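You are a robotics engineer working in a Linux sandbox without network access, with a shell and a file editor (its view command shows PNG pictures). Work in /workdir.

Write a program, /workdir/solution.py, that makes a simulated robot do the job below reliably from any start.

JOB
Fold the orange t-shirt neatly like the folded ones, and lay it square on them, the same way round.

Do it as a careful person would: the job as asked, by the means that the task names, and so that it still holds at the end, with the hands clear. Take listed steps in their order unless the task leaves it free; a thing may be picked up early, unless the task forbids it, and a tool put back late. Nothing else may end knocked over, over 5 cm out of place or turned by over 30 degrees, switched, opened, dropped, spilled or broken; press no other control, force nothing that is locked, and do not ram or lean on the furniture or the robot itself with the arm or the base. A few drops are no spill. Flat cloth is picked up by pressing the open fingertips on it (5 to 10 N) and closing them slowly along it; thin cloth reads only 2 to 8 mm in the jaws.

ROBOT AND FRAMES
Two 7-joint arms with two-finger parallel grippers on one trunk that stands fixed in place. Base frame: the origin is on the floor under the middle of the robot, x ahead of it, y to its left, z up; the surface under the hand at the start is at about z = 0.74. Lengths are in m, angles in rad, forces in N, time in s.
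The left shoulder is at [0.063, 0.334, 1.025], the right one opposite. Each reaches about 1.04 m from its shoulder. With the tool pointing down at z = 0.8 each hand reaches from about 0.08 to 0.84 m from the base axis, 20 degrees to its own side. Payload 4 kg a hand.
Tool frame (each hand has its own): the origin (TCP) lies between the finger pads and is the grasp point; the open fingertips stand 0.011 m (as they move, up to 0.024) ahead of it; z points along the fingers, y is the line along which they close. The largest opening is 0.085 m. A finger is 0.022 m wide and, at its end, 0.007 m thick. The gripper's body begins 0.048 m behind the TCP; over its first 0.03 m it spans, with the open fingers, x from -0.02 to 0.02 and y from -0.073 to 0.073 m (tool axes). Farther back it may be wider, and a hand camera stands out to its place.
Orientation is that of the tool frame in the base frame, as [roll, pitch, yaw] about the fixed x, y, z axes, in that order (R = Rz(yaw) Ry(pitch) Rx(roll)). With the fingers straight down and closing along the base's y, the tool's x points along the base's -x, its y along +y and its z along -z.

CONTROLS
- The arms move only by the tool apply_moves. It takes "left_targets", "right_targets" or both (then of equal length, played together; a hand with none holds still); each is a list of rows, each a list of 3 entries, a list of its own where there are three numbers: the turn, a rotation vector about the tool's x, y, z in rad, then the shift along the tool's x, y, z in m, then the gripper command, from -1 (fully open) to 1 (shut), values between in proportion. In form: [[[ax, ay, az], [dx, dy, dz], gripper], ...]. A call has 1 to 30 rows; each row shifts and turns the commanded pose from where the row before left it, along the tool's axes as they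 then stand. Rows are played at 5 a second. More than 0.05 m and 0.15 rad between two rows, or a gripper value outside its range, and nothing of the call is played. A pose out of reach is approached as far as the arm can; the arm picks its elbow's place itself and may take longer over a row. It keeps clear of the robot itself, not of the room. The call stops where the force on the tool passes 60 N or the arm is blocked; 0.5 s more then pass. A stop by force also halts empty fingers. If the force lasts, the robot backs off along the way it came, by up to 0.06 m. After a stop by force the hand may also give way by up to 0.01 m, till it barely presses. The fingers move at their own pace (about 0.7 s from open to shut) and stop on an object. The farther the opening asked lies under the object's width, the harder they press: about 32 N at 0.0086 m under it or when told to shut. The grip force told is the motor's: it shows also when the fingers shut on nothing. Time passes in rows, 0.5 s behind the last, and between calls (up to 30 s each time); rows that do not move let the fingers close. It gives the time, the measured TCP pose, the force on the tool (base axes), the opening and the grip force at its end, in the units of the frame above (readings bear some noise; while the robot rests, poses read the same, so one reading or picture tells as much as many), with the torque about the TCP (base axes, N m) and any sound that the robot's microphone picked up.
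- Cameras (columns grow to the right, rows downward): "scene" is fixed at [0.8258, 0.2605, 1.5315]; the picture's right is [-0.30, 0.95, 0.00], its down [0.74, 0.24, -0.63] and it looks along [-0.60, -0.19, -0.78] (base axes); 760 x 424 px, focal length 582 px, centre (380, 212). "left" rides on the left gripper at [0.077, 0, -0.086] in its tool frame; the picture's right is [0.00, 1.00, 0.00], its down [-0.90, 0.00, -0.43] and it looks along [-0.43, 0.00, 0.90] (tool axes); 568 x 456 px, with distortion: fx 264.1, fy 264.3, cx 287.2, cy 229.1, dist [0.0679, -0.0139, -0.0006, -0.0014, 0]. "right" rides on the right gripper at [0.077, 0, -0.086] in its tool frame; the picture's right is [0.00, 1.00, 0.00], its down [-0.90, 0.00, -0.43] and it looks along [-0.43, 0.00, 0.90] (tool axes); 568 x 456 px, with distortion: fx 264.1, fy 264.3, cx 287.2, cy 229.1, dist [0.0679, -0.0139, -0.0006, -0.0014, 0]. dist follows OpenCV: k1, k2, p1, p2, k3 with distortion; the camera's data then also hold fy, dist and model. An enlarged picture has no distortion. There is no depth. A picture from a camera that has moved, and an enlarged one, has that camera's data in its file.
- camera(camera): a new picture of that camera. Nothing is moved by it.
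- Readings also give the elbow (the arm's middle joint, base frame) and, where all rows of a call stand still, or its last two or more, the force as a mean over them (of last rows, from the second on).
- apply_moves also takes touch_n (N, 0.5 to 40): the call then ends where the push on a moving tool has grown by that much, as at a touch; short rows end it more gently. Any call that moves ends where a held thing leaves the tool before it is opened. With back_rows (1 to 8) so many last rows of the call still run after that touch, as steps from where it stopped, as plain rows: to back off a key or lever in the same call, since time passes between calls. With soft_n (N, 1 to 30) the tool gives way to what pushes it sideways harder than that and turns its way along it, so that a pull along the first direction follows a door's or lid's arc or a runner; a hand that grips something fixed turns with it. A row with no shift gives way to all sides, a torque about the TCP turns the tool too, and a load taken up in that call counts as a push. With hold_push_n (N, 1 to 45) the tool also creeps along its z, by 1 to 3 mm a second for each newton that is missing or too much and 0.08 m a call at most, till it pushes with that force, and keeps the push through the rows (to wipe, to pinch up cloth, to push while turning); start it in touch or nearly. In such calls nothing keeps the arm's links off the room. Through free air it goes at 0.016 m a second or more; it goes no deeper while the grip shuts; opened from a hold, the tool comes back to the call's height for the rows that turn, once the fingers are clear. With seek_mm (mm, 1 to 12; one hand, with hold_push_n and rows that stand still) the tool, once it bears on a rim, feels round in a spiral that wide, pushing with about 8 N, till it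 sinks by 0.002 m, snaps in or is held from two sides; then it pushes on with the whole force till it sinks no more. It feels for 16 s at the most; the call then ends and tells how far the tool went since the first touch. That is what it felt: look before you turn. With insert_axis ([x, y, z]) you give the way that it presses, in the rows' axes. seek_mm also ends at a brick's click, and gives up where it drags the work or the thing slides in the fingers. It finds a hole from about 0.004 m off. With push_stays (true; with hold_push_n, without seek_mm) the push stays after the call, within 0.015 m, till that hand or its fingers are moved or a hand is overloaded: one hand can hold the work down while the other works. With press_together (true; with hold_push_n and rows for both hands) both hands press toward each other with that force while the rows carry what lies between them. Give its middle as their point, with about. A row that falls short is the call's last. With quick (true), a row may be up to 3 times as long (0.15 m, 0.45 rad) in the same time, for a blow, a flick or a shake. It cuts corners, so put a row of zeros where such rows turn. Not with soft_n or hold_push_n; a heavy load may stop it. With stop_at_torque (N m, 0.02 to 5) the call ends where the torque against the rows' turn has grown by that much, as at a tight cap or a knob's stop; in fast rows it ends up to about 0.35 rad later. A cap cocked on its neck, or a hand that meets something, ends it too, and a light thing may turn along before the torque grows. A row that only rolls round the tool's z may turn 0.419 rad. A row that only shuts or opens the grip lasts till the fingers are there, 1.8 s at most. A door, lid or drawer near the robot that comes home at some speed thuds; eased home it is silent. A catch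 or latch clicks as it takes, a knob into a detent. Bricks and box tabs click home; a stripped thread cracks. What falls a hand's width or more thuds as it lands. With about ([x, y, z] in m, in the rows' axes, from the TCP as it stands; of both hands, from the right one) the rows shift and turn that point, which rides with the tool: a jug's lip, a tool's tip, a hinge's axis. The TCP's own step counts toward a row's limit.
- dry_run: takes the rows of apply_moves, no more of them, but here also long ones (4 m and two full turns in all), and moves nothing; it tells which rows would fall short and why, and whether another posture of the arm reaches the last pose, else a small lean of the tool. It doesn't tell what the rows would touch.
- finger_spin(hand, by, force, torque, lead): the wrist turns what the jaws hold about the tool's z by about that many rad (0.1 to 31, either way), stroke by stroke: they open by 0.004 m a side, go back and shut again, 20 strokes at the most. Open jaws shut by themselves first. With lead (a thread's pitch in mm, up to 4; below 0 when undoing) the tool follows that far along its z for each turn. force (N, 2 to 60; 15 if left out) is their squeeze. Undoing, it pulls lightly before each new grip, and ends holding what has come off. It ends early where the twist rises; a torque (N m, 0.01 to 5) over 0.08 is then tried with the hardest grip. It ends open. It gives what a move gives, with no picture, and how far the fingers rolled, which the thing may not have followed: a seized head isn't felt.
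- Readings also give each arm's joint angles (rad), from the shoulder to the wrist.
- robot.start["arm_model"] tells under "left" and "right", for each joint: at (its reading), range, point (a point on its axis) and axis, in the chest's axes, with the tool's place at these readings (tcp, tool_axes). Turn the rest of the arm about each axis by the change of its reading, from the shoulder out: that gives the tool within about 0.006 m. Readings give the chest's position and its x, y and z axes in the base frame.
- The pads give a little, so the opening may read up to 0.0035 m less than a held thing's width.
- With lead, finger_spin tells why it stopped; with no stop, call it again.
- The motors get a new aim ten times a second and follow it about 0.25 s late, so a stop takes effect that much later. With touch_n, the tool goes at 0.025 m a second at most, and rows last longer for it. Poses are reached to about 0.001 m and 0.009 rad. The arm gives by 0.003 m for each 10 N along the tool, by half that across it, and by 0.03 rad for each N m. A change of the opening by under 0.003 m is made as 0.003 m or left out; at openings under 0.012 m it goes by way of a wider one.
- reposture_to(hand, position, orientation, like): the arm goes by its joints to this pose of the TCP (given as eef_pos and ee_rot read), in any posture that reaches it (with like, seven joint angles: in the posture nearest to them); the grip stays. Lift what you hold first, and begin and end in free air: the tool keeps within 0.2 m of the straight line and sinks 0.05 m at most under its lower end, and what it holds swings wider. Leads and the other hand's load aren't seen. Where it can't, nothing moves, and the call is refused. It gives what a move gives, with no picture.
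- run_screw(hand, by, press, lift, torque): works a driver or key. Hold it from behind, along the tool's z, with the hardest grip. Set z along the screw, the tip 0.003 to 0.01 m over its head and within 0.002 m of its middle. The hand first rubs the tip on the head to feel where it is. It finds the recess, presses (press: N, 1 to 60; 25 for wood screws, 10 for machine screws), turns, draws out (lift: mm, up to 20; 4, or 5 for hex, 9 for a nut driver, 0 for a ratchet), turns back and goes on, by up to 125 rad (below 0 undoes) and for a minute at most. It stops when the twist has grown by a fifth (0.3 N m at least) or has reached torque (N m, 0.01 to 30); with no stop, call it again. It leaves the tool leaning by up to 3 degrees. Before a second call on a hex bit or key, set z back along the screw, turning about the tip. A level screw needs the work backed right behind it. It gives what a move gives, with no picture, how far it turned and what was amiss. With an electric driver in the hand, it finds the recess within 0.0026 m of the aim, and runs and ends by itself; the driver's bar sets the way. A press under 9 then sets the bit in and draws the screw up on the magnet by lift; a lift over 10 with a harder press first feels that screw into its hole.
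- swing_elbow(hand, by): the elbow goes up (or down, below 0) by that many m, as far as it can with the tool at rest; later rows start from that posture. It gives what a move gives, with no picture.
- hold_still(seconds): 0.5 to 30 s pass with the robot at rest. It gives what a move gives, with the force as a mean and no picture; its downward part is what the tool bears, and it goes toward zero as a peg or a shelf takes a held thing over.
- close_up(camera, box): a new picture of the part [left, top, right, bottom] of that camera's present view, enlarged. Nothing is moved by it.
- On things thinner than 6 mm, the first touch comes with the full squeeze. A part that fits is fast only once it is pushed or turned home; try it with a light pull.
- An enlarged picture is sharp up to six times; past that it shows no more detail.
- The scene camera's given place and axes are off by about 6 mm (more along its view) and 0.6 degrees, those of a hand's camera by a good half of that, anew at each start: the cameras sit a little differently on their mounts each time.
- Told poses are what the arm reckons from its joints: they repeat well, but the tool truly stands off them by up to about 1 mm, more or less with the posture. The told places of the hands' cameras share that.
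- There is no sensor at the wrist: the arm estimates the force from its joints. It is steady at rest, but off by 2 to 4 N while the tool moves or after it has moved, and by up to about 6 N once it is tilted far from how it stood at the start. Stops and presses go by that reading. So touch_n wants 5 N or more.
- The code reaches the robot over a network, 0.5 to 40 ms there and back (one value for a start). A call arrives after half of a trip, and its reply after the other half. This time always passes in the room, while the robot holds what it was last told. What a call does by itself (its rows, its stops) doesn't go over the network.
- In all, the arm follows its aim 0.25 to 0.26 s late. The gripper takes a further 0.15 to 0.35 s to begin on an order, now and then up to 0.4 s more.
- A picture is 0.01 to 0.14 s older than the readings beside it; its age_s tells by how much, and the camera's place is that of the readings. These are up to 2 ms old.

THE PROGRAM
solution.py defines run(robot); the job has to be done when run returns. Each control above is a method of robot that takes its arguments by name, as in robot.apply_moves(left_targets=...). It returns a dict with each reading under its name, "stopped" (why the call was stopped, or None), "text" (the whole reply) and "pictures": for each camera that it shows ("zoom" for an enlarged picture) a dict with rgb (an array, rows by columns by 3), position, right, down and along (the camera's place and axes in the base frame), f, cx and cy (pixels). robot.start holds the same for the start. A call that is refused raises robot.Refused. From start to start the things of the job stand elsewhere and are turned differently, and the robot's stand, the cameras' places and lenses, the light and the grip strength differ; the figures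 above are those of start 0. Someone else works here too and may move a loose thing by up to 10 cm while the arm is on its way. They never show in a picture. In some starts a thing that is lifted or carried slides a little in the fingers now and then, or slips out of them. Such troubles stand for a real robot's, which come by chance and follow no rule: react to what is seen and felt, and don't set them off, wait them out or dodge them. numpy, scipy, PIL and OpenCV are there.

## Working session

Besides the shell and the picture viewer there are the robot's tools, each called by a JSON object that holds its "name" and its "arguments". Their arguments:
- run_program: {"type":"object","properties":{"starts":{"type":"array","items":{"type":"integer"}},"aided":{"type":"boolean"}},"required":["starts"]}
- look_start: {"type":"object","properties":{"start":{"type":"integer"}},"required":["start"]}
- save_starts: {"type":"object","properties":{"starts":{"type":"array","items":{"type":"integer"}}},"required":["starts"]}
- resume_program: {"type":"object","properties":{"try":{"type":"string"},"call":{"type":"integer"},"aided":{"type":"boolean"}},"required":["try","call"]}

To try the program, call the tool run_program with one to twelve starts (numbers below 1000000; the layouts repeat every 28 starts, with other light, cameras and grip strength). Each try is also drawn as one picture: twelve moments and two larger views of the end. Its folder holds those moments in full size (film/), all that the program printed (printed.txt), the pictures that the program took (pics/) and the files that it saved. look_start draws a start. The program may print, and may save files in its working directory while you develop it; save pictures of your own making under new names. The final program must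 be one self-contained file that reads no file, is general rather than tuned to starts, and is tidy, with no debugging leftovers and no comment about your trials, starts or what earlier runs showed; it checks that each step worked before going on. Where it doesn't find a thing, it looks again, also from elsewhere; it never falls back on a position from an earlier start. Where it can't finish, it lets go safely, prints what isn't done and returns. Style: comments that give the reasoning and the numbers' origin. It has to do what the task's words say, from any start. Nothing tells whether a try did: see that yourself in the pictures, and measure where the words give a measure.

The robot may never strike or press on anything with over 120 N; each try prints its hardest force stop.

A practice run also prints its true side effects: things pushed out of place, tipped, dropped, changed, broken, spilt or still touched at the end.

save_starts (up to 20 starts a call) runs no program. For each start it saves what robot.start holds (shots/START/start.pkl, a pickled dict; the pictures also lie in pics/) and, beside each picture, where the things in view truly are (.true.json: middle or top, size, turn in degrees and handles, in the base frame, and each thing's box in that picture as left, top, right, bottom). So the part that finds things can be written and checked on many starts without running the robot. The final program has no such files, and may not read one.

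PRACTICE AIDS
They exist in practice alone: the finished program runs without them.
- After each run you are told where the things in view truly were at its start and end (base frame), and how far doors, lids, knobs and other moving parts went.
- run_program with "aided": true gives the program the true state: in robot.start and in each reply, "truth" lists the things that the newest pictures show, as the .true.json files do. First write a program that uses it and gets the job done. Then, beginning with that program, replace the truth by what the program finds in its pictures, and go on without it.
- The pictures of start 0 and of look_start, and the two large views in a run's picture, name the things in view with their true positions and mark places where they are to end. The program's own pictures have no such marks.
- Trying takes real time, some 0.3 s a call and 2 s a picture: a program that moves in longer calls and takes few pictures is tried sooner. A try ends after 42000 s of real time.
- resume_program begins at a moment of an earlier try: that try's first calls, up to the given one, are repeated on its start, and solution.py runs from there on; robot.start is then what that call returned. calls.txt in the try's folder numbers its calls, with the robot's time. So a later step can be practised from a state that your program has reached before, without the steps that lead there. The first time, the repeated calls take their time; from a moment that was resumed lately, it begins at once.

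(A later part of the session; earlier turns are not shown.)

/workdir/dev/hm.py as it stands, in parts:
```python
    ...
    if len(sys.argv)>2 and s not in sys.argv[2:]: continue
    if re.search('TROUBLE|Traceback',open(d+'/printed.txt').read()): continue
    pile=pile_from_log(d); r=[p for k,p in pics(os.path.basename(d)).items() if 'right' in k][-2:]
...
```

{"name": "run_program", "arguments": {"starts": [0,7,25,4,13,20,19,11,15,9,14,23], "aided": true}}

```text
start 0: the program ran to its end; ended at 224 s after 127 calls; force stops 0; side effects: none; picture: runs/026_start0/film.png
truly, at the start (base frame, m): orange t-shirt middle [0.511, 0.134, 0.764], its own corners (two of the hem, then the upper outer ends) [[0.356, 0.224, 0.742], [0.297, 0.131, 0.755], [0.569, -0.054, 0.741], [0.439, 0.22, 0.775]], the middle of its top edge [0.665, 0.137, 0.742], 27% lying open; folded orange t-shirt middle [0.544, -0.301, 0.769], turned -88.0 degrees; folded orange t-shirt middle [0.55, -0.307, 0.749], turned -91.0 degrees
truly, at the end (base frame, m): orange t-shirt middle [0.529, -0.305, 0.792], its own corners (two of the hem, then the upper outer ends) [[0.684, -0.211, 0.781], [0.667, -0.309, 0.781], [0.595, -0.291, 0.78], [0.566, -0.338, 0.804]], the middle of its top edge [0.705, -0.303, 0.781], 27% lying open; folded orange t-shirt middle [0.544, -0.301, 0.769], turned -88.0 degrees
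The shirt lies folded on the pile.

start 7: the program ran to its end; ended at 224 s after 126 calls; force stops 0; side effects: none; picture: runs/026_start7/film.png
truly, at the start (base frame, m): orange t-shirt middle [0.573, 0.064, 0.764], its own corners (two of the hem, then the upper outer ends) [[0.424, 0.164, 0.742], [0.359, 0.075, 0.755], [0.618, -0.127, 0.741], [0.507, 0.155, 0.775]], the middle of its top edge [0.727, 0.057, 0.742], 27% lying open; folded orange t-shirt middle [0.539, -0.369, 0.769], turned -87.0 degrees; folded orange t-shirt middle [0.544, -0.374, 0.749], turned -89.0 degrees
truly, at the end (base frame, m): orange t-shirt middle [0.502, -0.375, 0.793], its own corners (two of the hem, then the upper outer ends) [[0.642, -0.26, 0.781], [0.625, -0.392, 0.781], [0.538, -0.343, 0.78], [0.539, -0.382, 0.795]], the middle of its top edge [0.675, -0.373, 0.781], 28% lying open; folded orange t-shirt middle [0.539, -0.369, 0.769], turned -87.0 degrees
The shirt lies folded on the pile.

start 25: the program ran to its end; ended at 793 s after 401 calls; force stops 0; side effects: none; picture: runs/026_start25/film.png
truly, at the start (base frame, m): orange t-shirt middle [0.568, 0.157, 0.764], its own corners (two of the hem, then the upper outer ends) [[0.412, 0.247, 0.742], [0.354, 0.154, 0.755], [0.626, -0.031, 0.741], [0.495, 0.243, 0.775]], the middle of its top edge [0.722, 0.16, 0.742], 27% lying open; folded orange t-shirt middle [0.56, -0.287, 0.769], turned -92.0 degrees; folded orange t-shirt middle [0.566, -0.298, 0.749], turned -94.0 degrees
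truly, at the end (base frame, m): orange t-shirt middle [0.87, 0.193, 0.756], its own corners (two of the hem, then the upper outer ends) [[0.927, 0.377, 0.762], [0.792, 0.375, 0.745], [0.941, -0.142, 0.747], [0.68, 0.289, 0.741]], the middle of its top edge [0.818, -0.04, 0.742], 37% lying open
In lay_flat: stopped in row 15 (left hand): the held thing left the tool; the commanded pose is now the measured one.
The shirt is not ready for double; beginning anew.
The shirt is not ready for double; beginning anew.
The shirt is not ready for lay_flat; beginning anew.
The shirt is not ready for lay_flat; beginning anew.
The shirt is not ready for lay_flat; beginning anew.
The shirt is not ready for lay_flat; beginning anew.
The shirt is not ready for lay_flat; beginning anew.
The shirt is not ready for lay_flat; beginning anew.
The shirt is not ready for lay_flat; beginning anew.
The shirt is not ready for lay_flat; beginning anew.
The shirt is not ready for lay_flat; beginning anew.
Not done: the shirt is not folded and not on the pile.

start 4: the program ran to its end; ended at 230 s after 127 calls; force stops 0; side effects: none; picture: runs/026_start4/film.png
truly, at the start (base frame, m): orange t-shirt middle [0.478, 0.056, 0.764], its own corners (two of the hem, then the upper outer ends) [[0.327, 0.153, 0.742], [0.264, 0.064, 0.754], [0.526, -0.135, 0.741], [0.41, 0.145, 0.775]], the middle of its top edge [0.632, 0.05, 0.742], 27% lying open; folded orange t-shirt middle [0.488, -0.363, 0.769], turned -76.0 degrees
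truly, at the end (base frame, m): orange t-shirt middle [0.478, -0.364, 0.792], its own corners (two of the hem, then the upper outer ends) [[0.597, -0.273, 0.781], [0.623, -0.37, 0.781], [0.552, -0.341, 0.78], [0.539, -0.381, 0.803]], the middle of its top edge [0.649, -0.314, 0.781], 29% lying open; folded orange t-shirt middle [0.488, -0.363, 0.769], turned -76.0 degrees
The shirt lies folded on the pile.

start 13: the program ran to its end; ended at 221 s after 126 calls; force stops 0; side effects: none; picture: runs/026_start13/film.png
truly, at the start (base frame, m): orange t-shirt middle [0.569, 0.112, 0.764], its own corners (two of the hem, then the upper outer ends) [[0.416, 0.204, 0.742], [0.355, 0.113, 0.755], [0.624, -0.077, 0.741], [0.499, 0.199, 0.775]], the middle of its top edge [0.724, 0.111, 0.742], 27% lying open; folded orange t-shirt middle [0.618, -0.347, 0.769], turned -98.0 degrees; folded orange t-shirt middle [0.621, -0.358, 0.749], turned -101.0 degrees
truly, at the end (base frame, m): orange t-shirt middle [0.587, -0.344, 0.795], its own corners (two of the hem, then the upper outer ends) [[0.749, -0.314, 0.781], [0.721, -0.362, 0.781], [0.625, -0.348, 0.78], [0.616, -0.4, 0.796]], the middle of its top edge [0.755, -0.375, 0.785], 24% lying open; folded orange t-shirt middle [0.618, -0.347, 0.769], turned -98.0 degrees
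The shirt lies folded on the pile.

start 20: the program ran to its end; ended at 226 s after 127 calls; force stops 0; side effects: none; picture: runs/026_start20/film.png
truly, at the start (base frame, m): orange t-shirt middle [0.472, -0.022, 0.764], its own corners (two of the hem, then the upper outer ends) [[0.326, 0.081, 0.742], [0.259, -0.006, 0.755], [0.513, -0.215, 0.741], [0.408, 0.07, 0.775]], the middle of its top edge [0.626, -0.034, 0.742], 27% lying open; folded orange t-shirt middle [0.497, -0.461, 0.769], turned -91.0 degrees; folded orange t-shirt middle [0.503, -0.472, 0.749], turned -94.0 degrees
truly, at the end (base frame, m): orange t-shirt middle [0.471, -0.46, 0.794], its own corners (two of the hem, then the upper outer ends) [[0.634, -0.4, 0.781], [0.6, -0.47, 0.781], [0.501, -0.455, 0.78], [0.513, -0.507, 0.796]], the middle of its top edge [0.644, -0.469, 0.783], 26% lying open; folded orange t-shirt middle [0.497, -0.461, 0.769], turned -91.0 degrees
The shirt lies folded on the pile.

start 19: the program ran to its end; ended at 833 s after 401 calls; force stops 0; side effects: none; picture: runs/026_start19/film.png
truly, at the start (base frame, m): orange t-shirt middle [0.466, 0.391, 0.764], its own corners (two of the hem, then the upper outer ends) [[0.308, 0.475, 0.742], [0.252, 0.38, 0.755], [0.531, 0.205, 0.741], [0.391, 0.474, 0.775]], the middle of its top edge [0.621, 0.399, 0.742], 27% lying open; folded orange t-shirt middle [0.524, -0.039, 0.769], turned -91.0 degrees; folded orange t-shirt middle [0.53, -0.049, 0.749], turned -94.0 degrees
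truly, at the end (base frame, m): orange t-shirt middle [0.745, 0.465, 0.758], its own corners (two of the hem, then the upper outer ends) [[0.628, 0.418, 0.752], [0.852, 0.112, 0.742], [0.461, 0.387, 0.742], [0.803, 0.64, 0.77]], the middle of its top edge [0.678, 0.689, 0.742], 44% lying open; folded orange t-shirt middle [0.524, -0.039, 0.769], turned -91.0 degrees; folded orange t-shirt middle [0.53, -0.049, 0.749], turned -94.0 degrees
In fold_onto_pile: the right hand cannot pinch the cloth.
In fold_onto_pile: the right hand cannot pinch the cloth.
The shirt is not ready for lay_flat; beginning anew.
The shirt is not ready for lay_flat; beginning anew.
The shirt is not ready for lay_flat; beginning anew.
The shirt is not ready for lay_flat; beginning anew.
The shirt is not ready for lay_flat; beginning anew.
The shirt is not ready for lay_flat; beginning anew.
The shirt is not ready for lay_flat; beginning anew.
The shirt is not ready for lay_flat; beginning anew.
The shirt is not ready for lay_flat; beginning anew.
The shirt is not ready for lay_flat; beginning anew.
Not done: the shirt is not folded and not on the pile.

start 11: the program ran to its end; ended at 231 s after 128 calls; force stops 0; side effects: none; picture: runs/026_start11/film.png
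truly, at the start (base frame, m): orange t-shirt middle [0.61, 0.335, 0.764], its own corners (two of the hem, then the upper outer ends) [[0.457, 0.43, 0.742], [0.395, 0.339, 0.755], [0.661, 0.145, 0.741], [0.54, 0.424, 0.775]], the middle of its top edge [0.764, 0.332, 0.742], 27% lying open; folded orange t-shirt middle [0.615, -0.103, 0.769], turned -99.0 degrees; folded orange t-shirt middle [0.618, -0.113, 0.749], turned -101.0 degrees
truly, at the end (base frame, m): orange t-shirt middle [0.59, -0.104, 0.791], its own corners (two of the hem, then the upper outer ends) [[0.76, -0.093, 0.783], [0.706, -0.179, 0.781], [0.61, -0.124, 0.786], [0.651, -0.175, 0.789]], the middle of its top edge [0.768, -0.115, 0.782], 29% lying open; folded orange t-shirt middle [0.615, -0.103, 0.769], turned -99.0 degrees
The shirt lies folded on the pile.

start 15: the program crashed; ended at 361 s after 174 calls; force stops 0; side effects: none; picture: runs/026_start15/film.png
truly, at the start (base frame, m): orange t-shirt middle [0.57, 0.497, 0.764], its own corners (two of the hem, then the upper outer ends) [[0.425, 0.603, 0.742], [0.356, 0.517, 0.755], [0.607, 0.304, 0.741], [0.507, 0.591, 0.775]], the middle of its top edge [0.724, 0.483, 0.742], 27% lying open; folded orange t-shirt middle [0.604, 0.052, 0.769], turned -80.0 degrees; folded orange t-shirt middle [0.609, 0.053, 0.749], turned -83.0 degrees
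truly, at the end (base frame, m): orange t-shirt middle [0.855, 0.488, 0.756], its own corners (two of the hem, then the upper outer ends) [[0.639, 0.64, 0.743], [0.767, 0.273, 0.743], [0.853, 0.232, 0.745], [0.88, 0.796, 0.744]], the middle of its top edge [0.786, 0.524, 0.742], 37% lying open
In fold_onto_pile: the right hand cannot pinch the cloth.
In fold_onto_pile: the left hand cannot pinch the cloth.
The shirt is not ready for lay_flat; beginning anew.
Traceback (most recent call last):
  File "solution.py", line 1050, in run
    try: _run(r)
         ~~~~^^^
  File "solution.py", line 993, in run
    job.do()
    ~~~~~~^^
  File "solution.py", line 969, in do
    step()
    ~~~~^^
  File "solution.py", line 1036, in w
    LOG('>>', name); r = fn(self, *a, **k)
                         ~~^^^^^^^^^^^^^^^
  File "solution.py", line 791, in spread
    self.take(plan, LIGHT_PINCH)
    ~~~~~~~~~^^^^^^^^^^^^^^^^^^^
  File "solution.py", line 1036, in w
    LOG('>>', name); r = fn(self, *a, **k)
                         ~~^^^^^^^^^^^^^^^
  File "solution.py", line 670, in take
    self.grasps, confirmed = plan(), False
                             ~~~~^^
  File "solution.py", line 789, in plan
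    return {hand: Grasp(hand, outermost(self.in_reach(hand), direction(90 * SIDE[hand]), 0.024), 90 * SIDE[hand])
                              ~~~~~~~~~^^^^^^^^^^^^^^^^^^^^^^^^^^^^^^^^^^^^^^^^^^^^^^^^^^^^^^^^
  File "solution.py", line 495, in outermost
    return inner[np.argmax(inner @ way)]
                 ~~~~~~~~~^^^^^^^^^^^^^
ValueError: attempt to get argmax of an empty sequence

start 9: the program ran to its end; ended at 230 s after 127 calls; force stops 0; side effects: none; picture: runs/026_start9/film.png
truly, at the start (base frame, m): orange t-shirt middle [0.509, 0.091, 0.764], its own corners (two of the hem, then the upper outer ends) [[0.37, 0.203, 0.742], [0.297, 0.121, 0.755], [0.538, -0.104, 0.741], [0.451, 0.187, 0.775]], the middle of its top edge [0.662, 0.07, 0.742], 27% lying open; folded orange t-shirt middle [0.489, -0.334, 0.769], turned -78.0 degrees; folded orange t-shirt middle [0.494, -0.334, 0.749], turned -81.0 degrees
truly, at the end (base frame, m): orange t-shirt middle [0.484, -0.338, 0.792], its own corners (two of the hem, then the upper outer ends) [[0.603, -0.275, 0.78], [0.629, -0.333, 0.78], [0.559, -0.308, 0.78], [0.537, -0.375, 0.791]], the middle of its top edge [0.657, -0.303, 0.781], 27% lying open; folded orange t-shirt middle [0.489, -0.334, 0.769], turned -78.0 degrees
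The shirt lies folded on the pile.

start 14: the program ran to its end; ended at 228 s after 128 calls; force stops 0; side effects: none; picture: runs/026_start14/film.png
truly, at the start (base frame, m): orange t-shirt middle [0.508, -0.006, 0.764], its own corners (two of the hem, then the upper outer ends) [[0.359, 0.094, 0.742], [0.294, 0.005, 0.755], [0.553, -0.197, 0.741], [0.441, 0.085, 0.775]], the middle of its top edge [0.662, -0.013, 0.742], 27% lying open; folded orange t-shirt middle [0.53, -0.454, 0.769], turned -69.0 degrees; folded orange t-shirt middle [0.534, -0.464, 0.749], turned -72.0 degrees
truly, at the end (base frame, m): orange t-shirt middle [0.511, -0.462, 0.794], its own corners (two of the hem, then the upper outer ends) [[0.607, -0.346, 0.781], [0.62, -0.43, 0.789], [0.551, -0.429, 0.78], [0.596, -0.483, 0.796]], the middle of its top edge [0.687, -0.397, 0.781], 28% lying open; folded orange t-shirt middle [0.53, -0.454, 0.769], turned -69.0 degrees
The shirt lies folded on the pile.

start 23: the program ran to its end; ended at 229 s after 127 calls; force stops 0; side effects: none; picture: runs/026_start23/film.png
truly, at the start (base frame, m): orange t-shirt middle [0.508, 0.094, 0.764], its own corners (two of the hem, then the upper outer ends) [[0.355, 0.187, 0.742], [0.294, 0.095, 0.755], [0.562, -0.096, 0.741], [0.438, 0.181, 0.775]], the middle of its top edge [0.663, 0.093, 0.742], 27% lying open; folded orange t-shirt middle [0.5, -0.356, 0.769], turned -98.0 degrees; folded orange t-shirt middle [0.504, -0.368, 0.749], turned -100.0 degrees
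truly, at the end (base frame, m): orange t-shirt middle [0.503, -0.358, 0.793], its own corners (two of the hem, then the upper outer ends) [[0.651, -0.287, 0.781], [0.636, -0.399, 0.793], [0.588, -0.364, 0.78], [0.538, -0.402, 0.798]], the middle of its top edge [0.679, -0.39, 0.78], 27% lying open; folded orange t-shirt middle [0.5, -0.356, 0.769], turned -98.0 degrees
The shirt lies folded on the pile.
```

```bash
cd /workdir; sed -i "s/re.search('TROUBLE|Traceback'/re.search('TROUBLE|Traceback|is not folded'/" dev/fin.py dev/hm.py; python dev/fin.py 026; cp v/p.jpg v/q.jpg; python dev/hm.py 026; python dev/trace.py 026 0 7 4 13 20 11 9 14 23
```

```text
== 0 [ 0.532 -0.307] 2.2 0.352 0.276 0.768
#109 L( 105, 165, 459) R(-158, 145, 462) hemL ( 157, 169, 420) hemR ( 141, 145,  76) slR (  64, 151,   3) slL (  36, 172, 281) neck ( 169, 120, 348)
#113 L( 107,  -0, 259) R(-160, -21, 266) hemL ( 157,   1, 223) hemR ( 135, 131,   2) slR (  64, 152,   2) slL (  34,   6,  84) neck ( 167, -39, 153)
#117 L( 115, 256,  39) R(-161, 251,  36) hemL ( 158, 228,   2) hemR ( 135, 131,   2) slR (  64, 152,   1) slL (  33, 107,  25) neck ( 173, 135,   2)
#121 L( 115, 287,  72) R(-162, 282,  70) hemL ( 156, 228,   2) hemR ( 135, 131,   2) slR (  64, 152,   1) slL (  33, 106,  25) neck ( 173, 135,   2)
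#122 L( 108, 301, 153) R(-170,  61, 151) hemL ( 156, 228,   2) hemR ( 135, 131,   2) slR (  64, 152,   1) slL (  33, 106,  25) neck ( 173, 135,   2)
== 4 [ 0.486 -0.359] 14.0 0.354 0.276 0.768
#109 L( 102, 166, 457) R(-161, 149, 466) hemL ( 140, 160, 388) hemR ( 138, 148,  98) slR (  69, 139,   3) slL (  49, 188, 278) neck ( 179, 139, 347)
#113 L(  97,   2, 256) R(-165, -21, 267) hemL ( 134,  -5, 191) hemR ( 134,  83,  17) slR (  68, 139,   3) slL (  46,  17,  81) neck ( 179, -28, 158)
#117 L(  99, 253,  37) R(-166, 250,  37) hemL ( 129, 194,   2) hemR ( 130,  94,   2) slR (  68, 139,   1) slL (  45, 105,  24) neck ( 170, 140,   2)
#121 L(  98, 285,  70) R(-168, 280,  71) hemL ( 129, 195,   2) hemR ( 130,  94,   2) slR (  68, 139,   1) slL (  46, 104,  24) neck ( 169, 142,   2)
== 7 [ 0.533 -0.374] 2.3 0.353 0.276 0.775
#108 L(-156, 171, 457) R( 109, 148, 472) hemL ( 130, 167, 404) hemR ( 102, 156,  74) slR (   7, 169,   1) slL (  16, 156, 287) neck ( 152, 131, 333)
#112 L(-157,   3, 259) R( 111, -21, 273) hemL ( 121,   8, 214) hemR (  90, 113,   2) slR (   6, 169,   2) slL (  17,  -5,  95) neck ( 134, -47, 132)
#116 L(-158, 256,  44) R( 108, 251,  42) hemL ( 111, 247,   1) hemR (  91, 116,   2) slR (   6, 169,   1) slL (   7, 131,  17) neck ( 141, 135,   2)
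#120 L(-158, 286,  78) R( 108, 282,  77) hemL ( 113, 248,   2) hemR (  91, 116,   2) slR (   6, 169,   1) slL (   6, 130,  16) neck ( 142, 133,   2)
== 9 [ 0.487 -0.342] 11.3 0.354 0.275 0.774
#109 L( 106, 187, 466) R(-159, 165, 466) hemL ( 139, 181, 380) hemR ( 154, 184, 110) slR (  78, 157,   2) slL (  43, 186, 269) neck ( 182, 162, 360)
#113 L( 105,  19, 265) R(-161,  -1, 271) hemL ( 137,   5, 182) hemR ( 144, 105,  29) slR (  77, 157,   2) slL (  40,   7,  72) neck ( 183,  -2, 166)
#117 L( 106, 253,  41) R(-163, 249,  42) hemL ( 127, 180,   1) hemR ( 142, 118,   1) slR (  77, 157,   1) slL (  43,  95,  13) neck ( 174, 142,   2)
#121 L( 106, 284,  75) R(-163, 278,  77) hemL ( 127, 180,   1) hemR ( 141, 119,   1) slR (  77, 157,   1) slL (  43,  95,  12) neck ( 174, 142,   2)
== 11 [ 0.609 -0.111] -7.9 0.354 0.277 0.773
#110 L(  98, 172, 468) R(-156, 166, 471) hemL ( 155, 167, 379) hemR ( 114, 169, 121) slR (   4, 102,  32) slL (  62, 193, 267) neck ( 158, 145, 372)
#114 L( 104,   9, 271) R(-160,   0, 273) hemL ( 155,  -1, 177) hemR ( 107,  89,   2) slR (   4, 122,  11) slL (  62,  25,  66) neck ( 159, -20, 171)
#118 L( 115, 253,  42) R(-158, 251,  42) hemL ( 147, 177,   4) hemR ( 105,  84,   2) slR (   3, 126,   7) slL (  50,  81,  11) neck ( 159, 158,   4)
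#122 L( 114, 286,  75) R(-161, 280,  74) hemL ( 147, 177,   4) hemR ( 105,  84,   2) slR (   3, 126,   7) slL (  50,  81,  10) neck ( 158, 156,   3)
== 13 [ 0.615 -0.359] -8.1 0.354 0.275 0.77
#108 L(-163, 180, 461) R( 114, 167, 469) hemL ( 136, 183, 378) hemR ( 122, 158,  81) slR (   8, 150,   1) slL (  13, 193, 265) neck ( 154, 150, 340)
#112 L(-162,  18, 264) R( 121,   1, 268) hemL ( 123,  28, 181) hemR ( 108, 147,   4) slR (   8, 150,   1) slL (  14,  17,  71) neck ( 143, -11, 135)
#116 L(-158, 252,  41) R( 118, 249,  37) hemL ( 127, 201,   2) hemR ( 105, 149,   2) slR (   8, 150,   1) slL (   8,  97,  17) neck ( 141, 144,   9)
#120 L(-159, 284,  73) R( 118, 280,  70) hemL ( 126, 201,   2) hemR ( 105, 149,   2) slR (   8, 150,   1) slL (   7,  97,  17) neck ( 141, 141,   6)
== 14 [ 0.529 -0.455] 20.6 0.356 0.274 0.772
#109 L(-163, 200, 442) R( 102, 180, 467) hemL ( 124, 186, 395) hemR (  96, 169,  91) slR (  27, 154,   1) slL (  44, 182, 265) neck ( 170, 150, 340)
#110 L(-164, 192, 442) R( 101, 171, 469) hemL ( 124, 175, 397) hemR (  96, 192,  94) slR (  29, 155,   1) slL (  43, 181, 266) neck ( 168, 142, 342)
#114 L(-167,  23, 243) R( 100,   2, 269) hemL ( 117,  20, 200) hemR (  92, 114,  31) slR (  30, 154,   1) slL (  39,  20,  71) neck ( 165, -20, 135)
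#118 L(-164, 263,  37) R(  96, 250,  40) hemL ( 110, 212,   2) hemR (  94, 129,  11) slR (  30, 154,   1) slL (  53,  88,  17) neck ( 167, 137,   2)
#122 L(-164, 292,  71) R(  95, 279,  75) hemL ( 111, 212,   2) hemR (  94, 128,  10) slR (  30, 154,   1) slL (  53,  87,  17) neck ( 168, 136,   2)
== 20 [ 0.49  -0.466] -0.8 0.355 0.278 0.77
#109 L(-159, 195, 447) R( 124, 168, 469) hemL ( 149, 184, 387) hemR ( 130, 152,  84) slR (  11, 147,   2) slL (  19, 177, 274) neck ( 159, 139, 343)
#113 L(-163,  24, 252) R( 124,  -1, 270) hemL ( 137,  23, 188) hemR ( 110, 136,   2) slR (  11, 150,   1) slL (  13,  16,  79) neck ( 150, -12, 134)
#117 L(-161, 260,  36) R( 122, 255,  39) hemL ( 143, 207,   2) hemR ( 110, 137,   2) slR (  11, 150,   1) slL (  25, 100,  17) neck ( 154, 140,   5)
#121 L(-162, 291,  70) R( 123, 285,  73) hemL ( 143, 207,   2) hemR ( 110, 137,   2) slR (  11, 150,   1) slL (  24,  98,  17) neck ( 154, 138,   4)
== 23 [ 0.505 -0.366] -7.8 0.353 0.276 0.784
#109 L(  85, 184, 473) R(-161, 168, 482) hemL ( 131, 192, 439) hemR ( 134, 197, 108) slR (  81, 150,   9) slL (  35, 190, 293) neck ( 173, 157, 370)
#113 L(  85,  20, 275) R(-167,   0, 283) hemL ( 130,  24, 242) hemR ( 132, 111,  34) slR (  82, 151,   1) slL (  35,  19,  96) neck ( 174,  -9, 177)
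#117 L(  95, 257,  53) R(-167, 250,  51) hemL ( 133, 235,   3) hemR ( 134, 123,  14) slR (  82, 151,   1) slL (  38, 107,  20) neck ( 174, 140,   1)
#121 L(  94, 286,  88) R(-166, 281,  86) hemL ( 134, 236,   2) hemR ( 134, 123,  14) slR (  82, 151,   1) slL (  38, 107,  19) neck ( 176, 138,   1)
```

View /workdir/v/q.jpg

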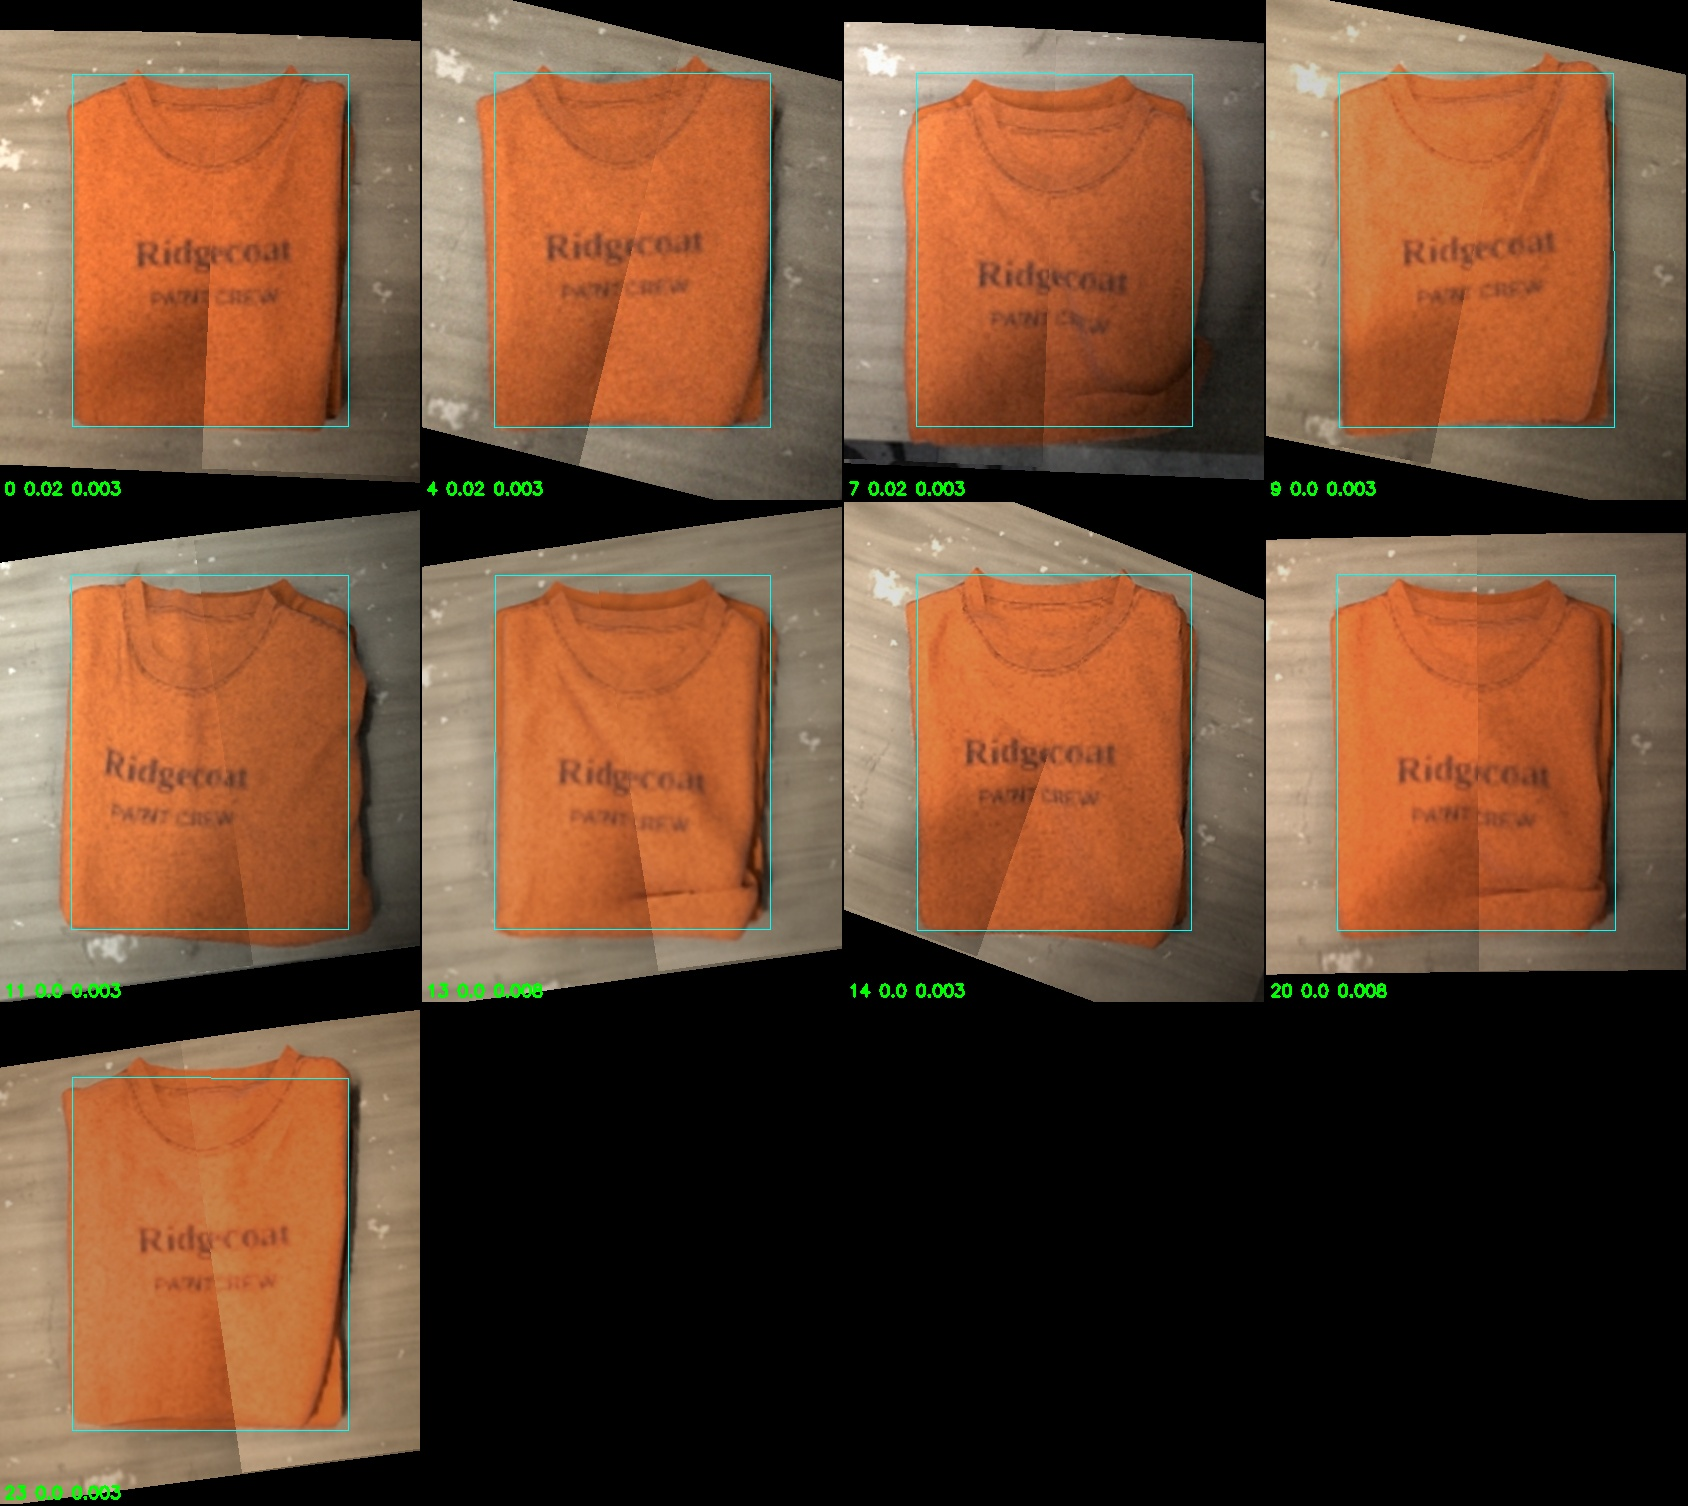

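View /workdir/v/p.jpg

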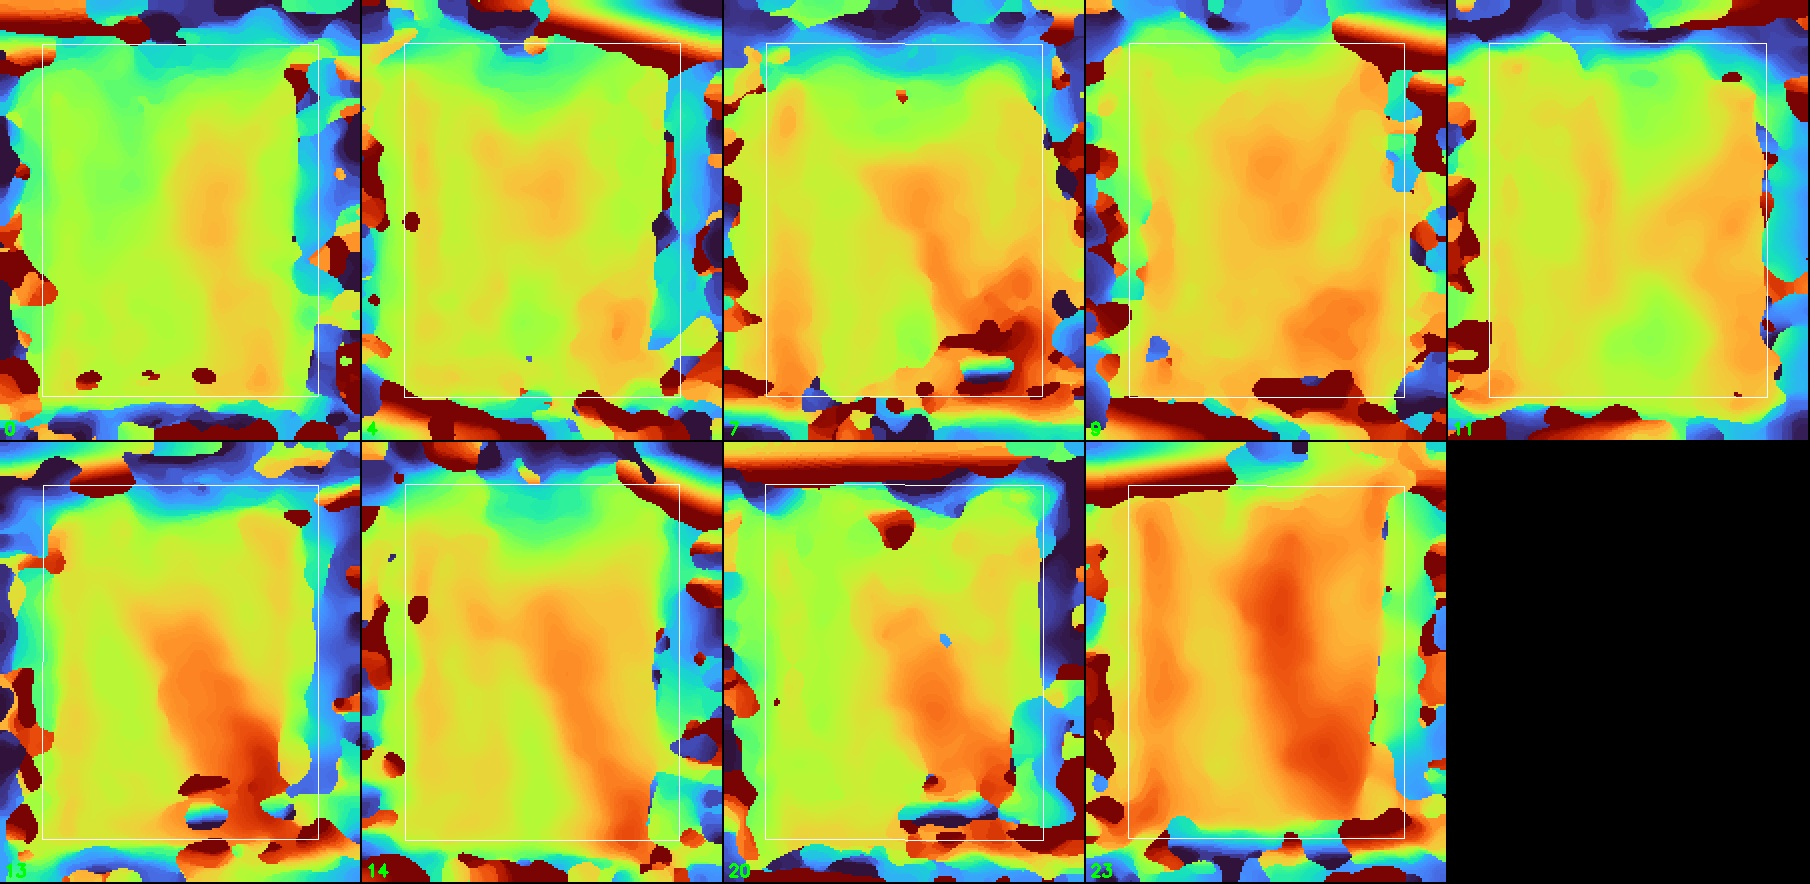

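```bash
cd /workdir; grep -v "^       J" runs/026_start25/log.txt | sed -n '/>> lay_flat/,/>> look/p' | head -24 | cut -c1-380; for s in 19 15 11; do echo == $s; grep -v "^       [JT]" runs/026_start$s/log.txt | sed -n '/>> fold_onto/,/>> spread/p' | grep -v "camera" | cut -c1-200 | head -48 | grep -v "apply[3-9] \|apply1[0-3] "; done; H=330 C=8 python dev/stages.py 026 1,2,3,4,5,6,7,8 25 19 15
```

```text
>> lay_flat
>> take
#51 [ 1288s] t=95.4 apply7 l [0.556, 0.359, 0.963] w=0.0396 F=[-0.1, -0.6, -0.3] r [0.517, -0.332, 1.203] w=0.0852 F=[-0.5, 1.1, -1.3] 
#52 [ 1293s] t=97.3 apply3 l [0.557, 0.361, 0.854] w=0.0396 F=[-0.3, -1.0, 1.5] r [0.517, -0.332, 1.203] w=0.0852 F=[-0.7, 1.4, -0.8] 
#53 [ 1299s] t=99.7 apply9 l [0.557, 0.361, 0.854] w=0.0396 F=[1.0, -0.1, 0.0] r [0.559, -0.038, 0.964] w=0.0399 F=[0.3, 0.4, -0.5] 
#54 [ 1304s] t=101.6 apply3 l [0.557, 0.361, 0.854] w=0.0396 F=[1.1, -0.2, 0.2] r [0.56, -0.04, 0.854] w=0.0399 F=[-0.1, 0.7, 0.1] 
>> lies_as_seen
#55 camera left
#56 camera right
   seen True
#57 [ 1486s] t=106.4 apply14 l [0.556, 0.36, 0.794] w=0.006 F=[0.0, -0.1, 0.7] r [0.56, -0.039, 0.794] w=0.0036 F=[-0.8, 2.4, -1.0] 
       T {'centre': [0.831, 0.179, 0.753], 'corners': [[0.959, -0.113, 0.75], [0.951, 0.463, 0.754], [0.532, 0.364, 0.77], [0.55, -0.052, 0.766]], 'top_z': 0.798, 'own_corners': [[0.552, 0.366, 0.76], [0.55, -0.052, 0.766], [0.931, -0.094, 0.744], [0.897, 0.403, 0.775]], 'lies_open': 0.59, 'neck': [0.94, 0.149, 0.742]}
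   grasps {'left': ([0.556, 0.36], 0, 0, 0.0), 'right': ([0.56, -0.04], 0, 0, 0.0)}
>> carry
#58 [ 1666s] t=110.6 apply16 l [0.602, 0.334, 1.413] w=0.0 F=[-1.4, 0.1, -0.8] r [0.605, -0.074, 1.411] w=0.0036 F=[1.1, -0.5, -1.9] ['stopped in row 15 (left hand): the held thing left the tool; the commanded pose is now the measured one']
       T {'centre': [0.634, -0.072, 0.987], 'corners': [[0.769, -0.078, 0.753], [0.636, 0.079, 0.977], [0.48, -0.063, 0.748], [0.562, -0.16, 0.797]], 'top_z': 1.415, 'own_corners': [[0.557, 0.0, 0.979], [0.616, -0.077, 1.383], [0.645, -0.104, 0.882], [0.504, -0.073, 0.741]], 'lies_open': 0.13, 'neck': [0.761, -0.085, 0.755]}
>> put_down
#59 [ 1882s] t=114.9 apply19 l [0.473, 0.364, 0.824] w=0.0 F=[-1.2, 1.0, 0.9] r [0.476, -0.035, 0.824] w=0.0036 F=[0.9, 0.8, 0.1] 
       T {'centre': [0.69, -0.039, 0.765], 'corners': [[0.885, 0.009, 0.76], [0.469, 0.016, 0.746], [0.465, -0.048, 0.798], [0.869, -0.094, 0.757]], 'top_z': 0.817, 'own_corners': [[0.629, -0.031, 0.757], [0.465, -0.048, 0.798], [0.83, -0.082, 0.75], [0.585, -0.073, 0.741]], 'lies_open': 0.21, 'neck': [0.815, 0.013, 0.741]}
#60 [ 1954s] t=116.7 apply6 l [0.442, 0.365, 0.86] w=0.0348 F=[-1.7, 0.3, -0.5] r [0.445, -0.034, 0.859] w=0.0355 F=[0.8, 1.4, -1.8] 
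       T {'centre': [0.689, -0.04, 0.764], 'corners': [[0.885, 0.009, 0.76], [0.467, 0.017, 0.744], [0.423, -0.064, 0.743], [0.869, -0.094, 0.757]], 'top_z': 0.815, 'own_corners': [[0.629, -0.031, 0.757], [0.443, -0.067, 0.741], [0.83, -0.082, 0.75], [0.585, -0.073, 0.741]], 'lies_open': 0.22, 'neck': [0.815, 0.013, 0.741]}
#61 [ 1959s] t=118.4 apply2 l [0.443, 0.364, 0.939] w=0.0348 F=[-0.1, -0.5, -1.0] r [0.446, -0.035, 0.939] w=0.0355 F=[0.8, 1.6, 0.4] 
>> follow_pile
#62 [ 1964s] t=120.4 apply7 l [0.518, 0.331, 1.202] w=0.0852 F=[-0.8, -1.0, 0.1] r [0.446, -0.035, 0.939] w=0.0355 F=[0.8, 1.6, 0.4] 
== 19
>> fold_onto_pile
>> take
   option right 0.0 [(0.0, 17, 39), (0.0, -127, 42)] 0.365 -1.2 0.333
   option left 0.0 [(0.0, -1, 0), (0.0, -49, -15)] 0.365 -1.2 0.333
#103 [ 2846s] t=194.6 apply16 l [0.547, 0.358, 0.854] w=0.0698 F=[-1.0, -0.9, 1.4] r [0.254, 0.254, 0.964] w=0.0701 F=[-0.2, 0.6, -0.5] 
>> lies_as_seen
   seen True
#107 [ 3157s] t=201.1 apply16 l [0.545, 0.359, 0.793] w=0.0065 F=[-3.3, -0.4, -1.4] r [0.29, 0.366, 0.795] w=0.0043 F=[1.5, -0.1, -1.2] 
#109 [ 3662s] t=208.6 apply17 l [0.546, 0.358, 0.794] w=0.0065 F=[-4.8, -1.9, -0.9] r [0.291, 0.366, 0.795] w=0.004 F=[3.5, 0.0, -0.8] 
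#111 [ 4155s] t=216.1 apply17 l [0.545, 0.359, 0.793] w=0.0059 F=[-4.2, -1.2, -0.9] r [0.291, 0.366, 0.794] w=0.0043 F=[3.3, 0.4, -1.4] 
>> put_down
>> follow_pile
   pile None [ 0.518 -0.045] -0.8 [0.354 0.277 0.773] table 0.2140000000000001 1.028000000000001
>> look
>> fold_onto_pile
>> take
   option right 0.0 [(0.0, 18, 45), (0.0, -54, 57)] 0.363 0.0 0.305
   option left 0.0 [(0.0, 0, 0), (0.0, -60, -18)] 0.363 0.0 0.305
#128 [ 4378s] t=246.2 apply16 l [0.539, 0.386, 0.855] w=0.0691 F=[-0.4, -1.1, 0.5] r [0.255, 0.291, 0.965] w=0.0713 F=[-0.5, -0.1, -0.4] 
>> lies_as_seen
   seen True
#132 [ 4768s] t=257.6 apply16 l [0.539, 0.385, 0.794] w=0.0096 F=[-1.6, 0.0, -0.6] r [0.285, 0.388, 0.795] w=0.0047 F=[0.1, -0.6, -1.9] 
#134 [ 5094s] t=265.7 apply17 l [0.539, 0.385, 0.794] w=0.0093 F=[-1.3, -1.4, -0.2] r [0.286, 0.389, 0.795] w=0.0043 F=[1.2, 0.0, -2.1] 
#136 [ 5387s] t=273.2 apply17 l [0.539, 0.385, 0.794] w=0.0093 F=[-1.9, -1.3, 0.5] r [0.285, 0.389, 0.795] w=0.0043 F=[0.4, -0.8, -1.7] 
>> put_down
>> follow_pile
== 15
>> fold_onto_pile
>> take
   option right 0.0 [(np.float64(0.015), 54, 60), (0.0, 0, 0)] 0.359 0.0 0.33
   option left 0.0 [(0.0, 0, 0), (0.0, 48, 57)] 0.359 0.0 0.33
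#103 [ 3183s] t=199.0 apply17 l [0.666, 0.465, 0.854] w=0.0704 F=[0.9, -1.1, 1.1] r [0.348, 0.345, 0.965] w=0.071 F=[2.0, 0.8, -2.4] 
>> lies_as_seen
   seen True
#107 [ 3479s] t=206.2 apply16 l [0.664, 0.465, 0.794] w=0.0067 F=[-0.6, -0.6, 0.5] r [0.393, 0.453, 0.792] w=0.0035 F=[4.9, 0.2, -1.9] 
#109 [ 4450s] t=221.3 apply17 l [0.665, 0.465, 0.794] w=0.0067 F=[0.2, -0.3, 0.4] r [0.392, 0.455, 0.793] w=0.0048 F=[3.6, 1.0, -2.0] 
#111 [ 5053s] t=234.6 apply17 l [0.665, 0.465, 0.794] w=0.0067 F=[-0.3, -0.3, 0.2] r [0.392, 0.455, 0.791] w=0.0051 F=[3.7, 0.8, -1.2] 
>> put_down
>> follow_pile
#115 [ 5163s] t=248.9 repos0 l [0.517, 0.492, 1.203] w=0.0848 F=[1.5, 0.3, 0.5] r [0.504, 0.03, 1.184] w=0.0352 F=[0.5, -0.1, 1.0] 
#116 [ 5168s] t=250.1 apply1 l [0.517, 0.492, 1.203] w=0.0848 F=[1.6, 0.2, 0.5] r [0.504, 0.031, 1.184] w=0.0851 F=[0.8, -0.5, 0.3] 
   pile None [0.597 0.042] 8.4 [0.355 0.281 0.769] table 0.3200000000000002 1.138000000000001
>> look
>> fold_onto_pile
>> take
   option right 0.0 [(np.float64(0.065), 52, 60), (0.0, -8, 0)] 0.353 -7.6 0.318
   option left 0.0 [(0.0, -8, 0), (0.0, 58, 60)] 0.353 -7.6 0.318
#129 [ 5226s] t=270.6 apply18 l [0.666, 0.526, 0.855] w=0.0701 F=[0.7, -0.6, 1.0] r [0.333, 0.38, 0.958] w=0.071 F=[2.2, 0.6, -1.4] 
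>> lies_as_seen
   seen True
#133 [ 5425s] t=278.6 apply16 l [0.667, 0.525, 0.793] w=0.0038 F=[0.1, 0.0, 0.4] r [0.395, 0.548, 0.792] w=0.0035 F=[2.6, -0.1, -2.2] 
#135 [ 5669s] t=286.1 apply17 l [0.664, 0.526, 0.791] w=0.0061 F=[-1.1, 0.8, 0.0] r [0.399, 0.546, 0.79] w=0.0038 F=[5.7, -0.4, -2.7] 
#137 [ 5923s] t=293.6 apply17 l [0.666, 0.526, 0.793] w=0.0045 F=[-0.5, 0.5, 1.0] r [0.397, 0.547, 0.789] w=0.0048 F=[5.5, -0.8, -1.4] 
>> put_down
>> follow_pile
== 11
>> fold_onto_pile
>> take
   option right 0.0 [(0.0, 18, 48), (0.0, -30, 24)] 0.359 0.0 0.332
   option left 0.0 [(0.0, 0, 0), (0.0, 30, 39)] 0.359 0.0 0.332
#103 [ 3128s] t=190.7 apply15 l [0.718, 0.3, 0.854] w=0.0703 F=[0.6, 0.0, 0.6] r [0.416, 0.244, 0.964] w=0.072 F=[2.5, 0.6, -1.8] 
>> lies_as_seen
   seen True
#107 [ 3565s] t=199.5 apply16 l [0.717, 0.299, 0.794] w=0.0067 F=[0.5, 0.6, -0.4] r [0.448, 0.295, 0.795] w=0.0048 F=[1.7, -1.2, -2.5] 
#109 [ 4065s] t=206.8 apply17 l [0.717, 0.299, 0.794] w=0.0067 F=[1.0, 0.1, 0.1] r [0.449, 0.296, 0.795] w=0.0057 F=[3.3, -0.1, -3.1] 
   grasps {'left': ([0.717, 0.299], 0, 0, 0.0), 'right': ([0.453, 0.299], 30, 39, 0.0)}
>> carry
#110 [ 4339s] t=211.6 apply21 l [0.711, -0.091, 1.247] w=0.0067 F=[-3.4, 1.7, -0.3] r [0.458, -0.062, 1.25] w=0.0057 F=[5.3, 1.4, -3.4] 
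>> carry
>> carry
#118 [ 4663s] t=218.2 apply15 l [0.739, -0.013, 0.821] w=0.0067 F=[-2.5, -1.1, 1.6] r [0.468, 0.022, 0.821] w=0.0061 F=[2.9, -2.0, -0.4] 
>> check_packet
```

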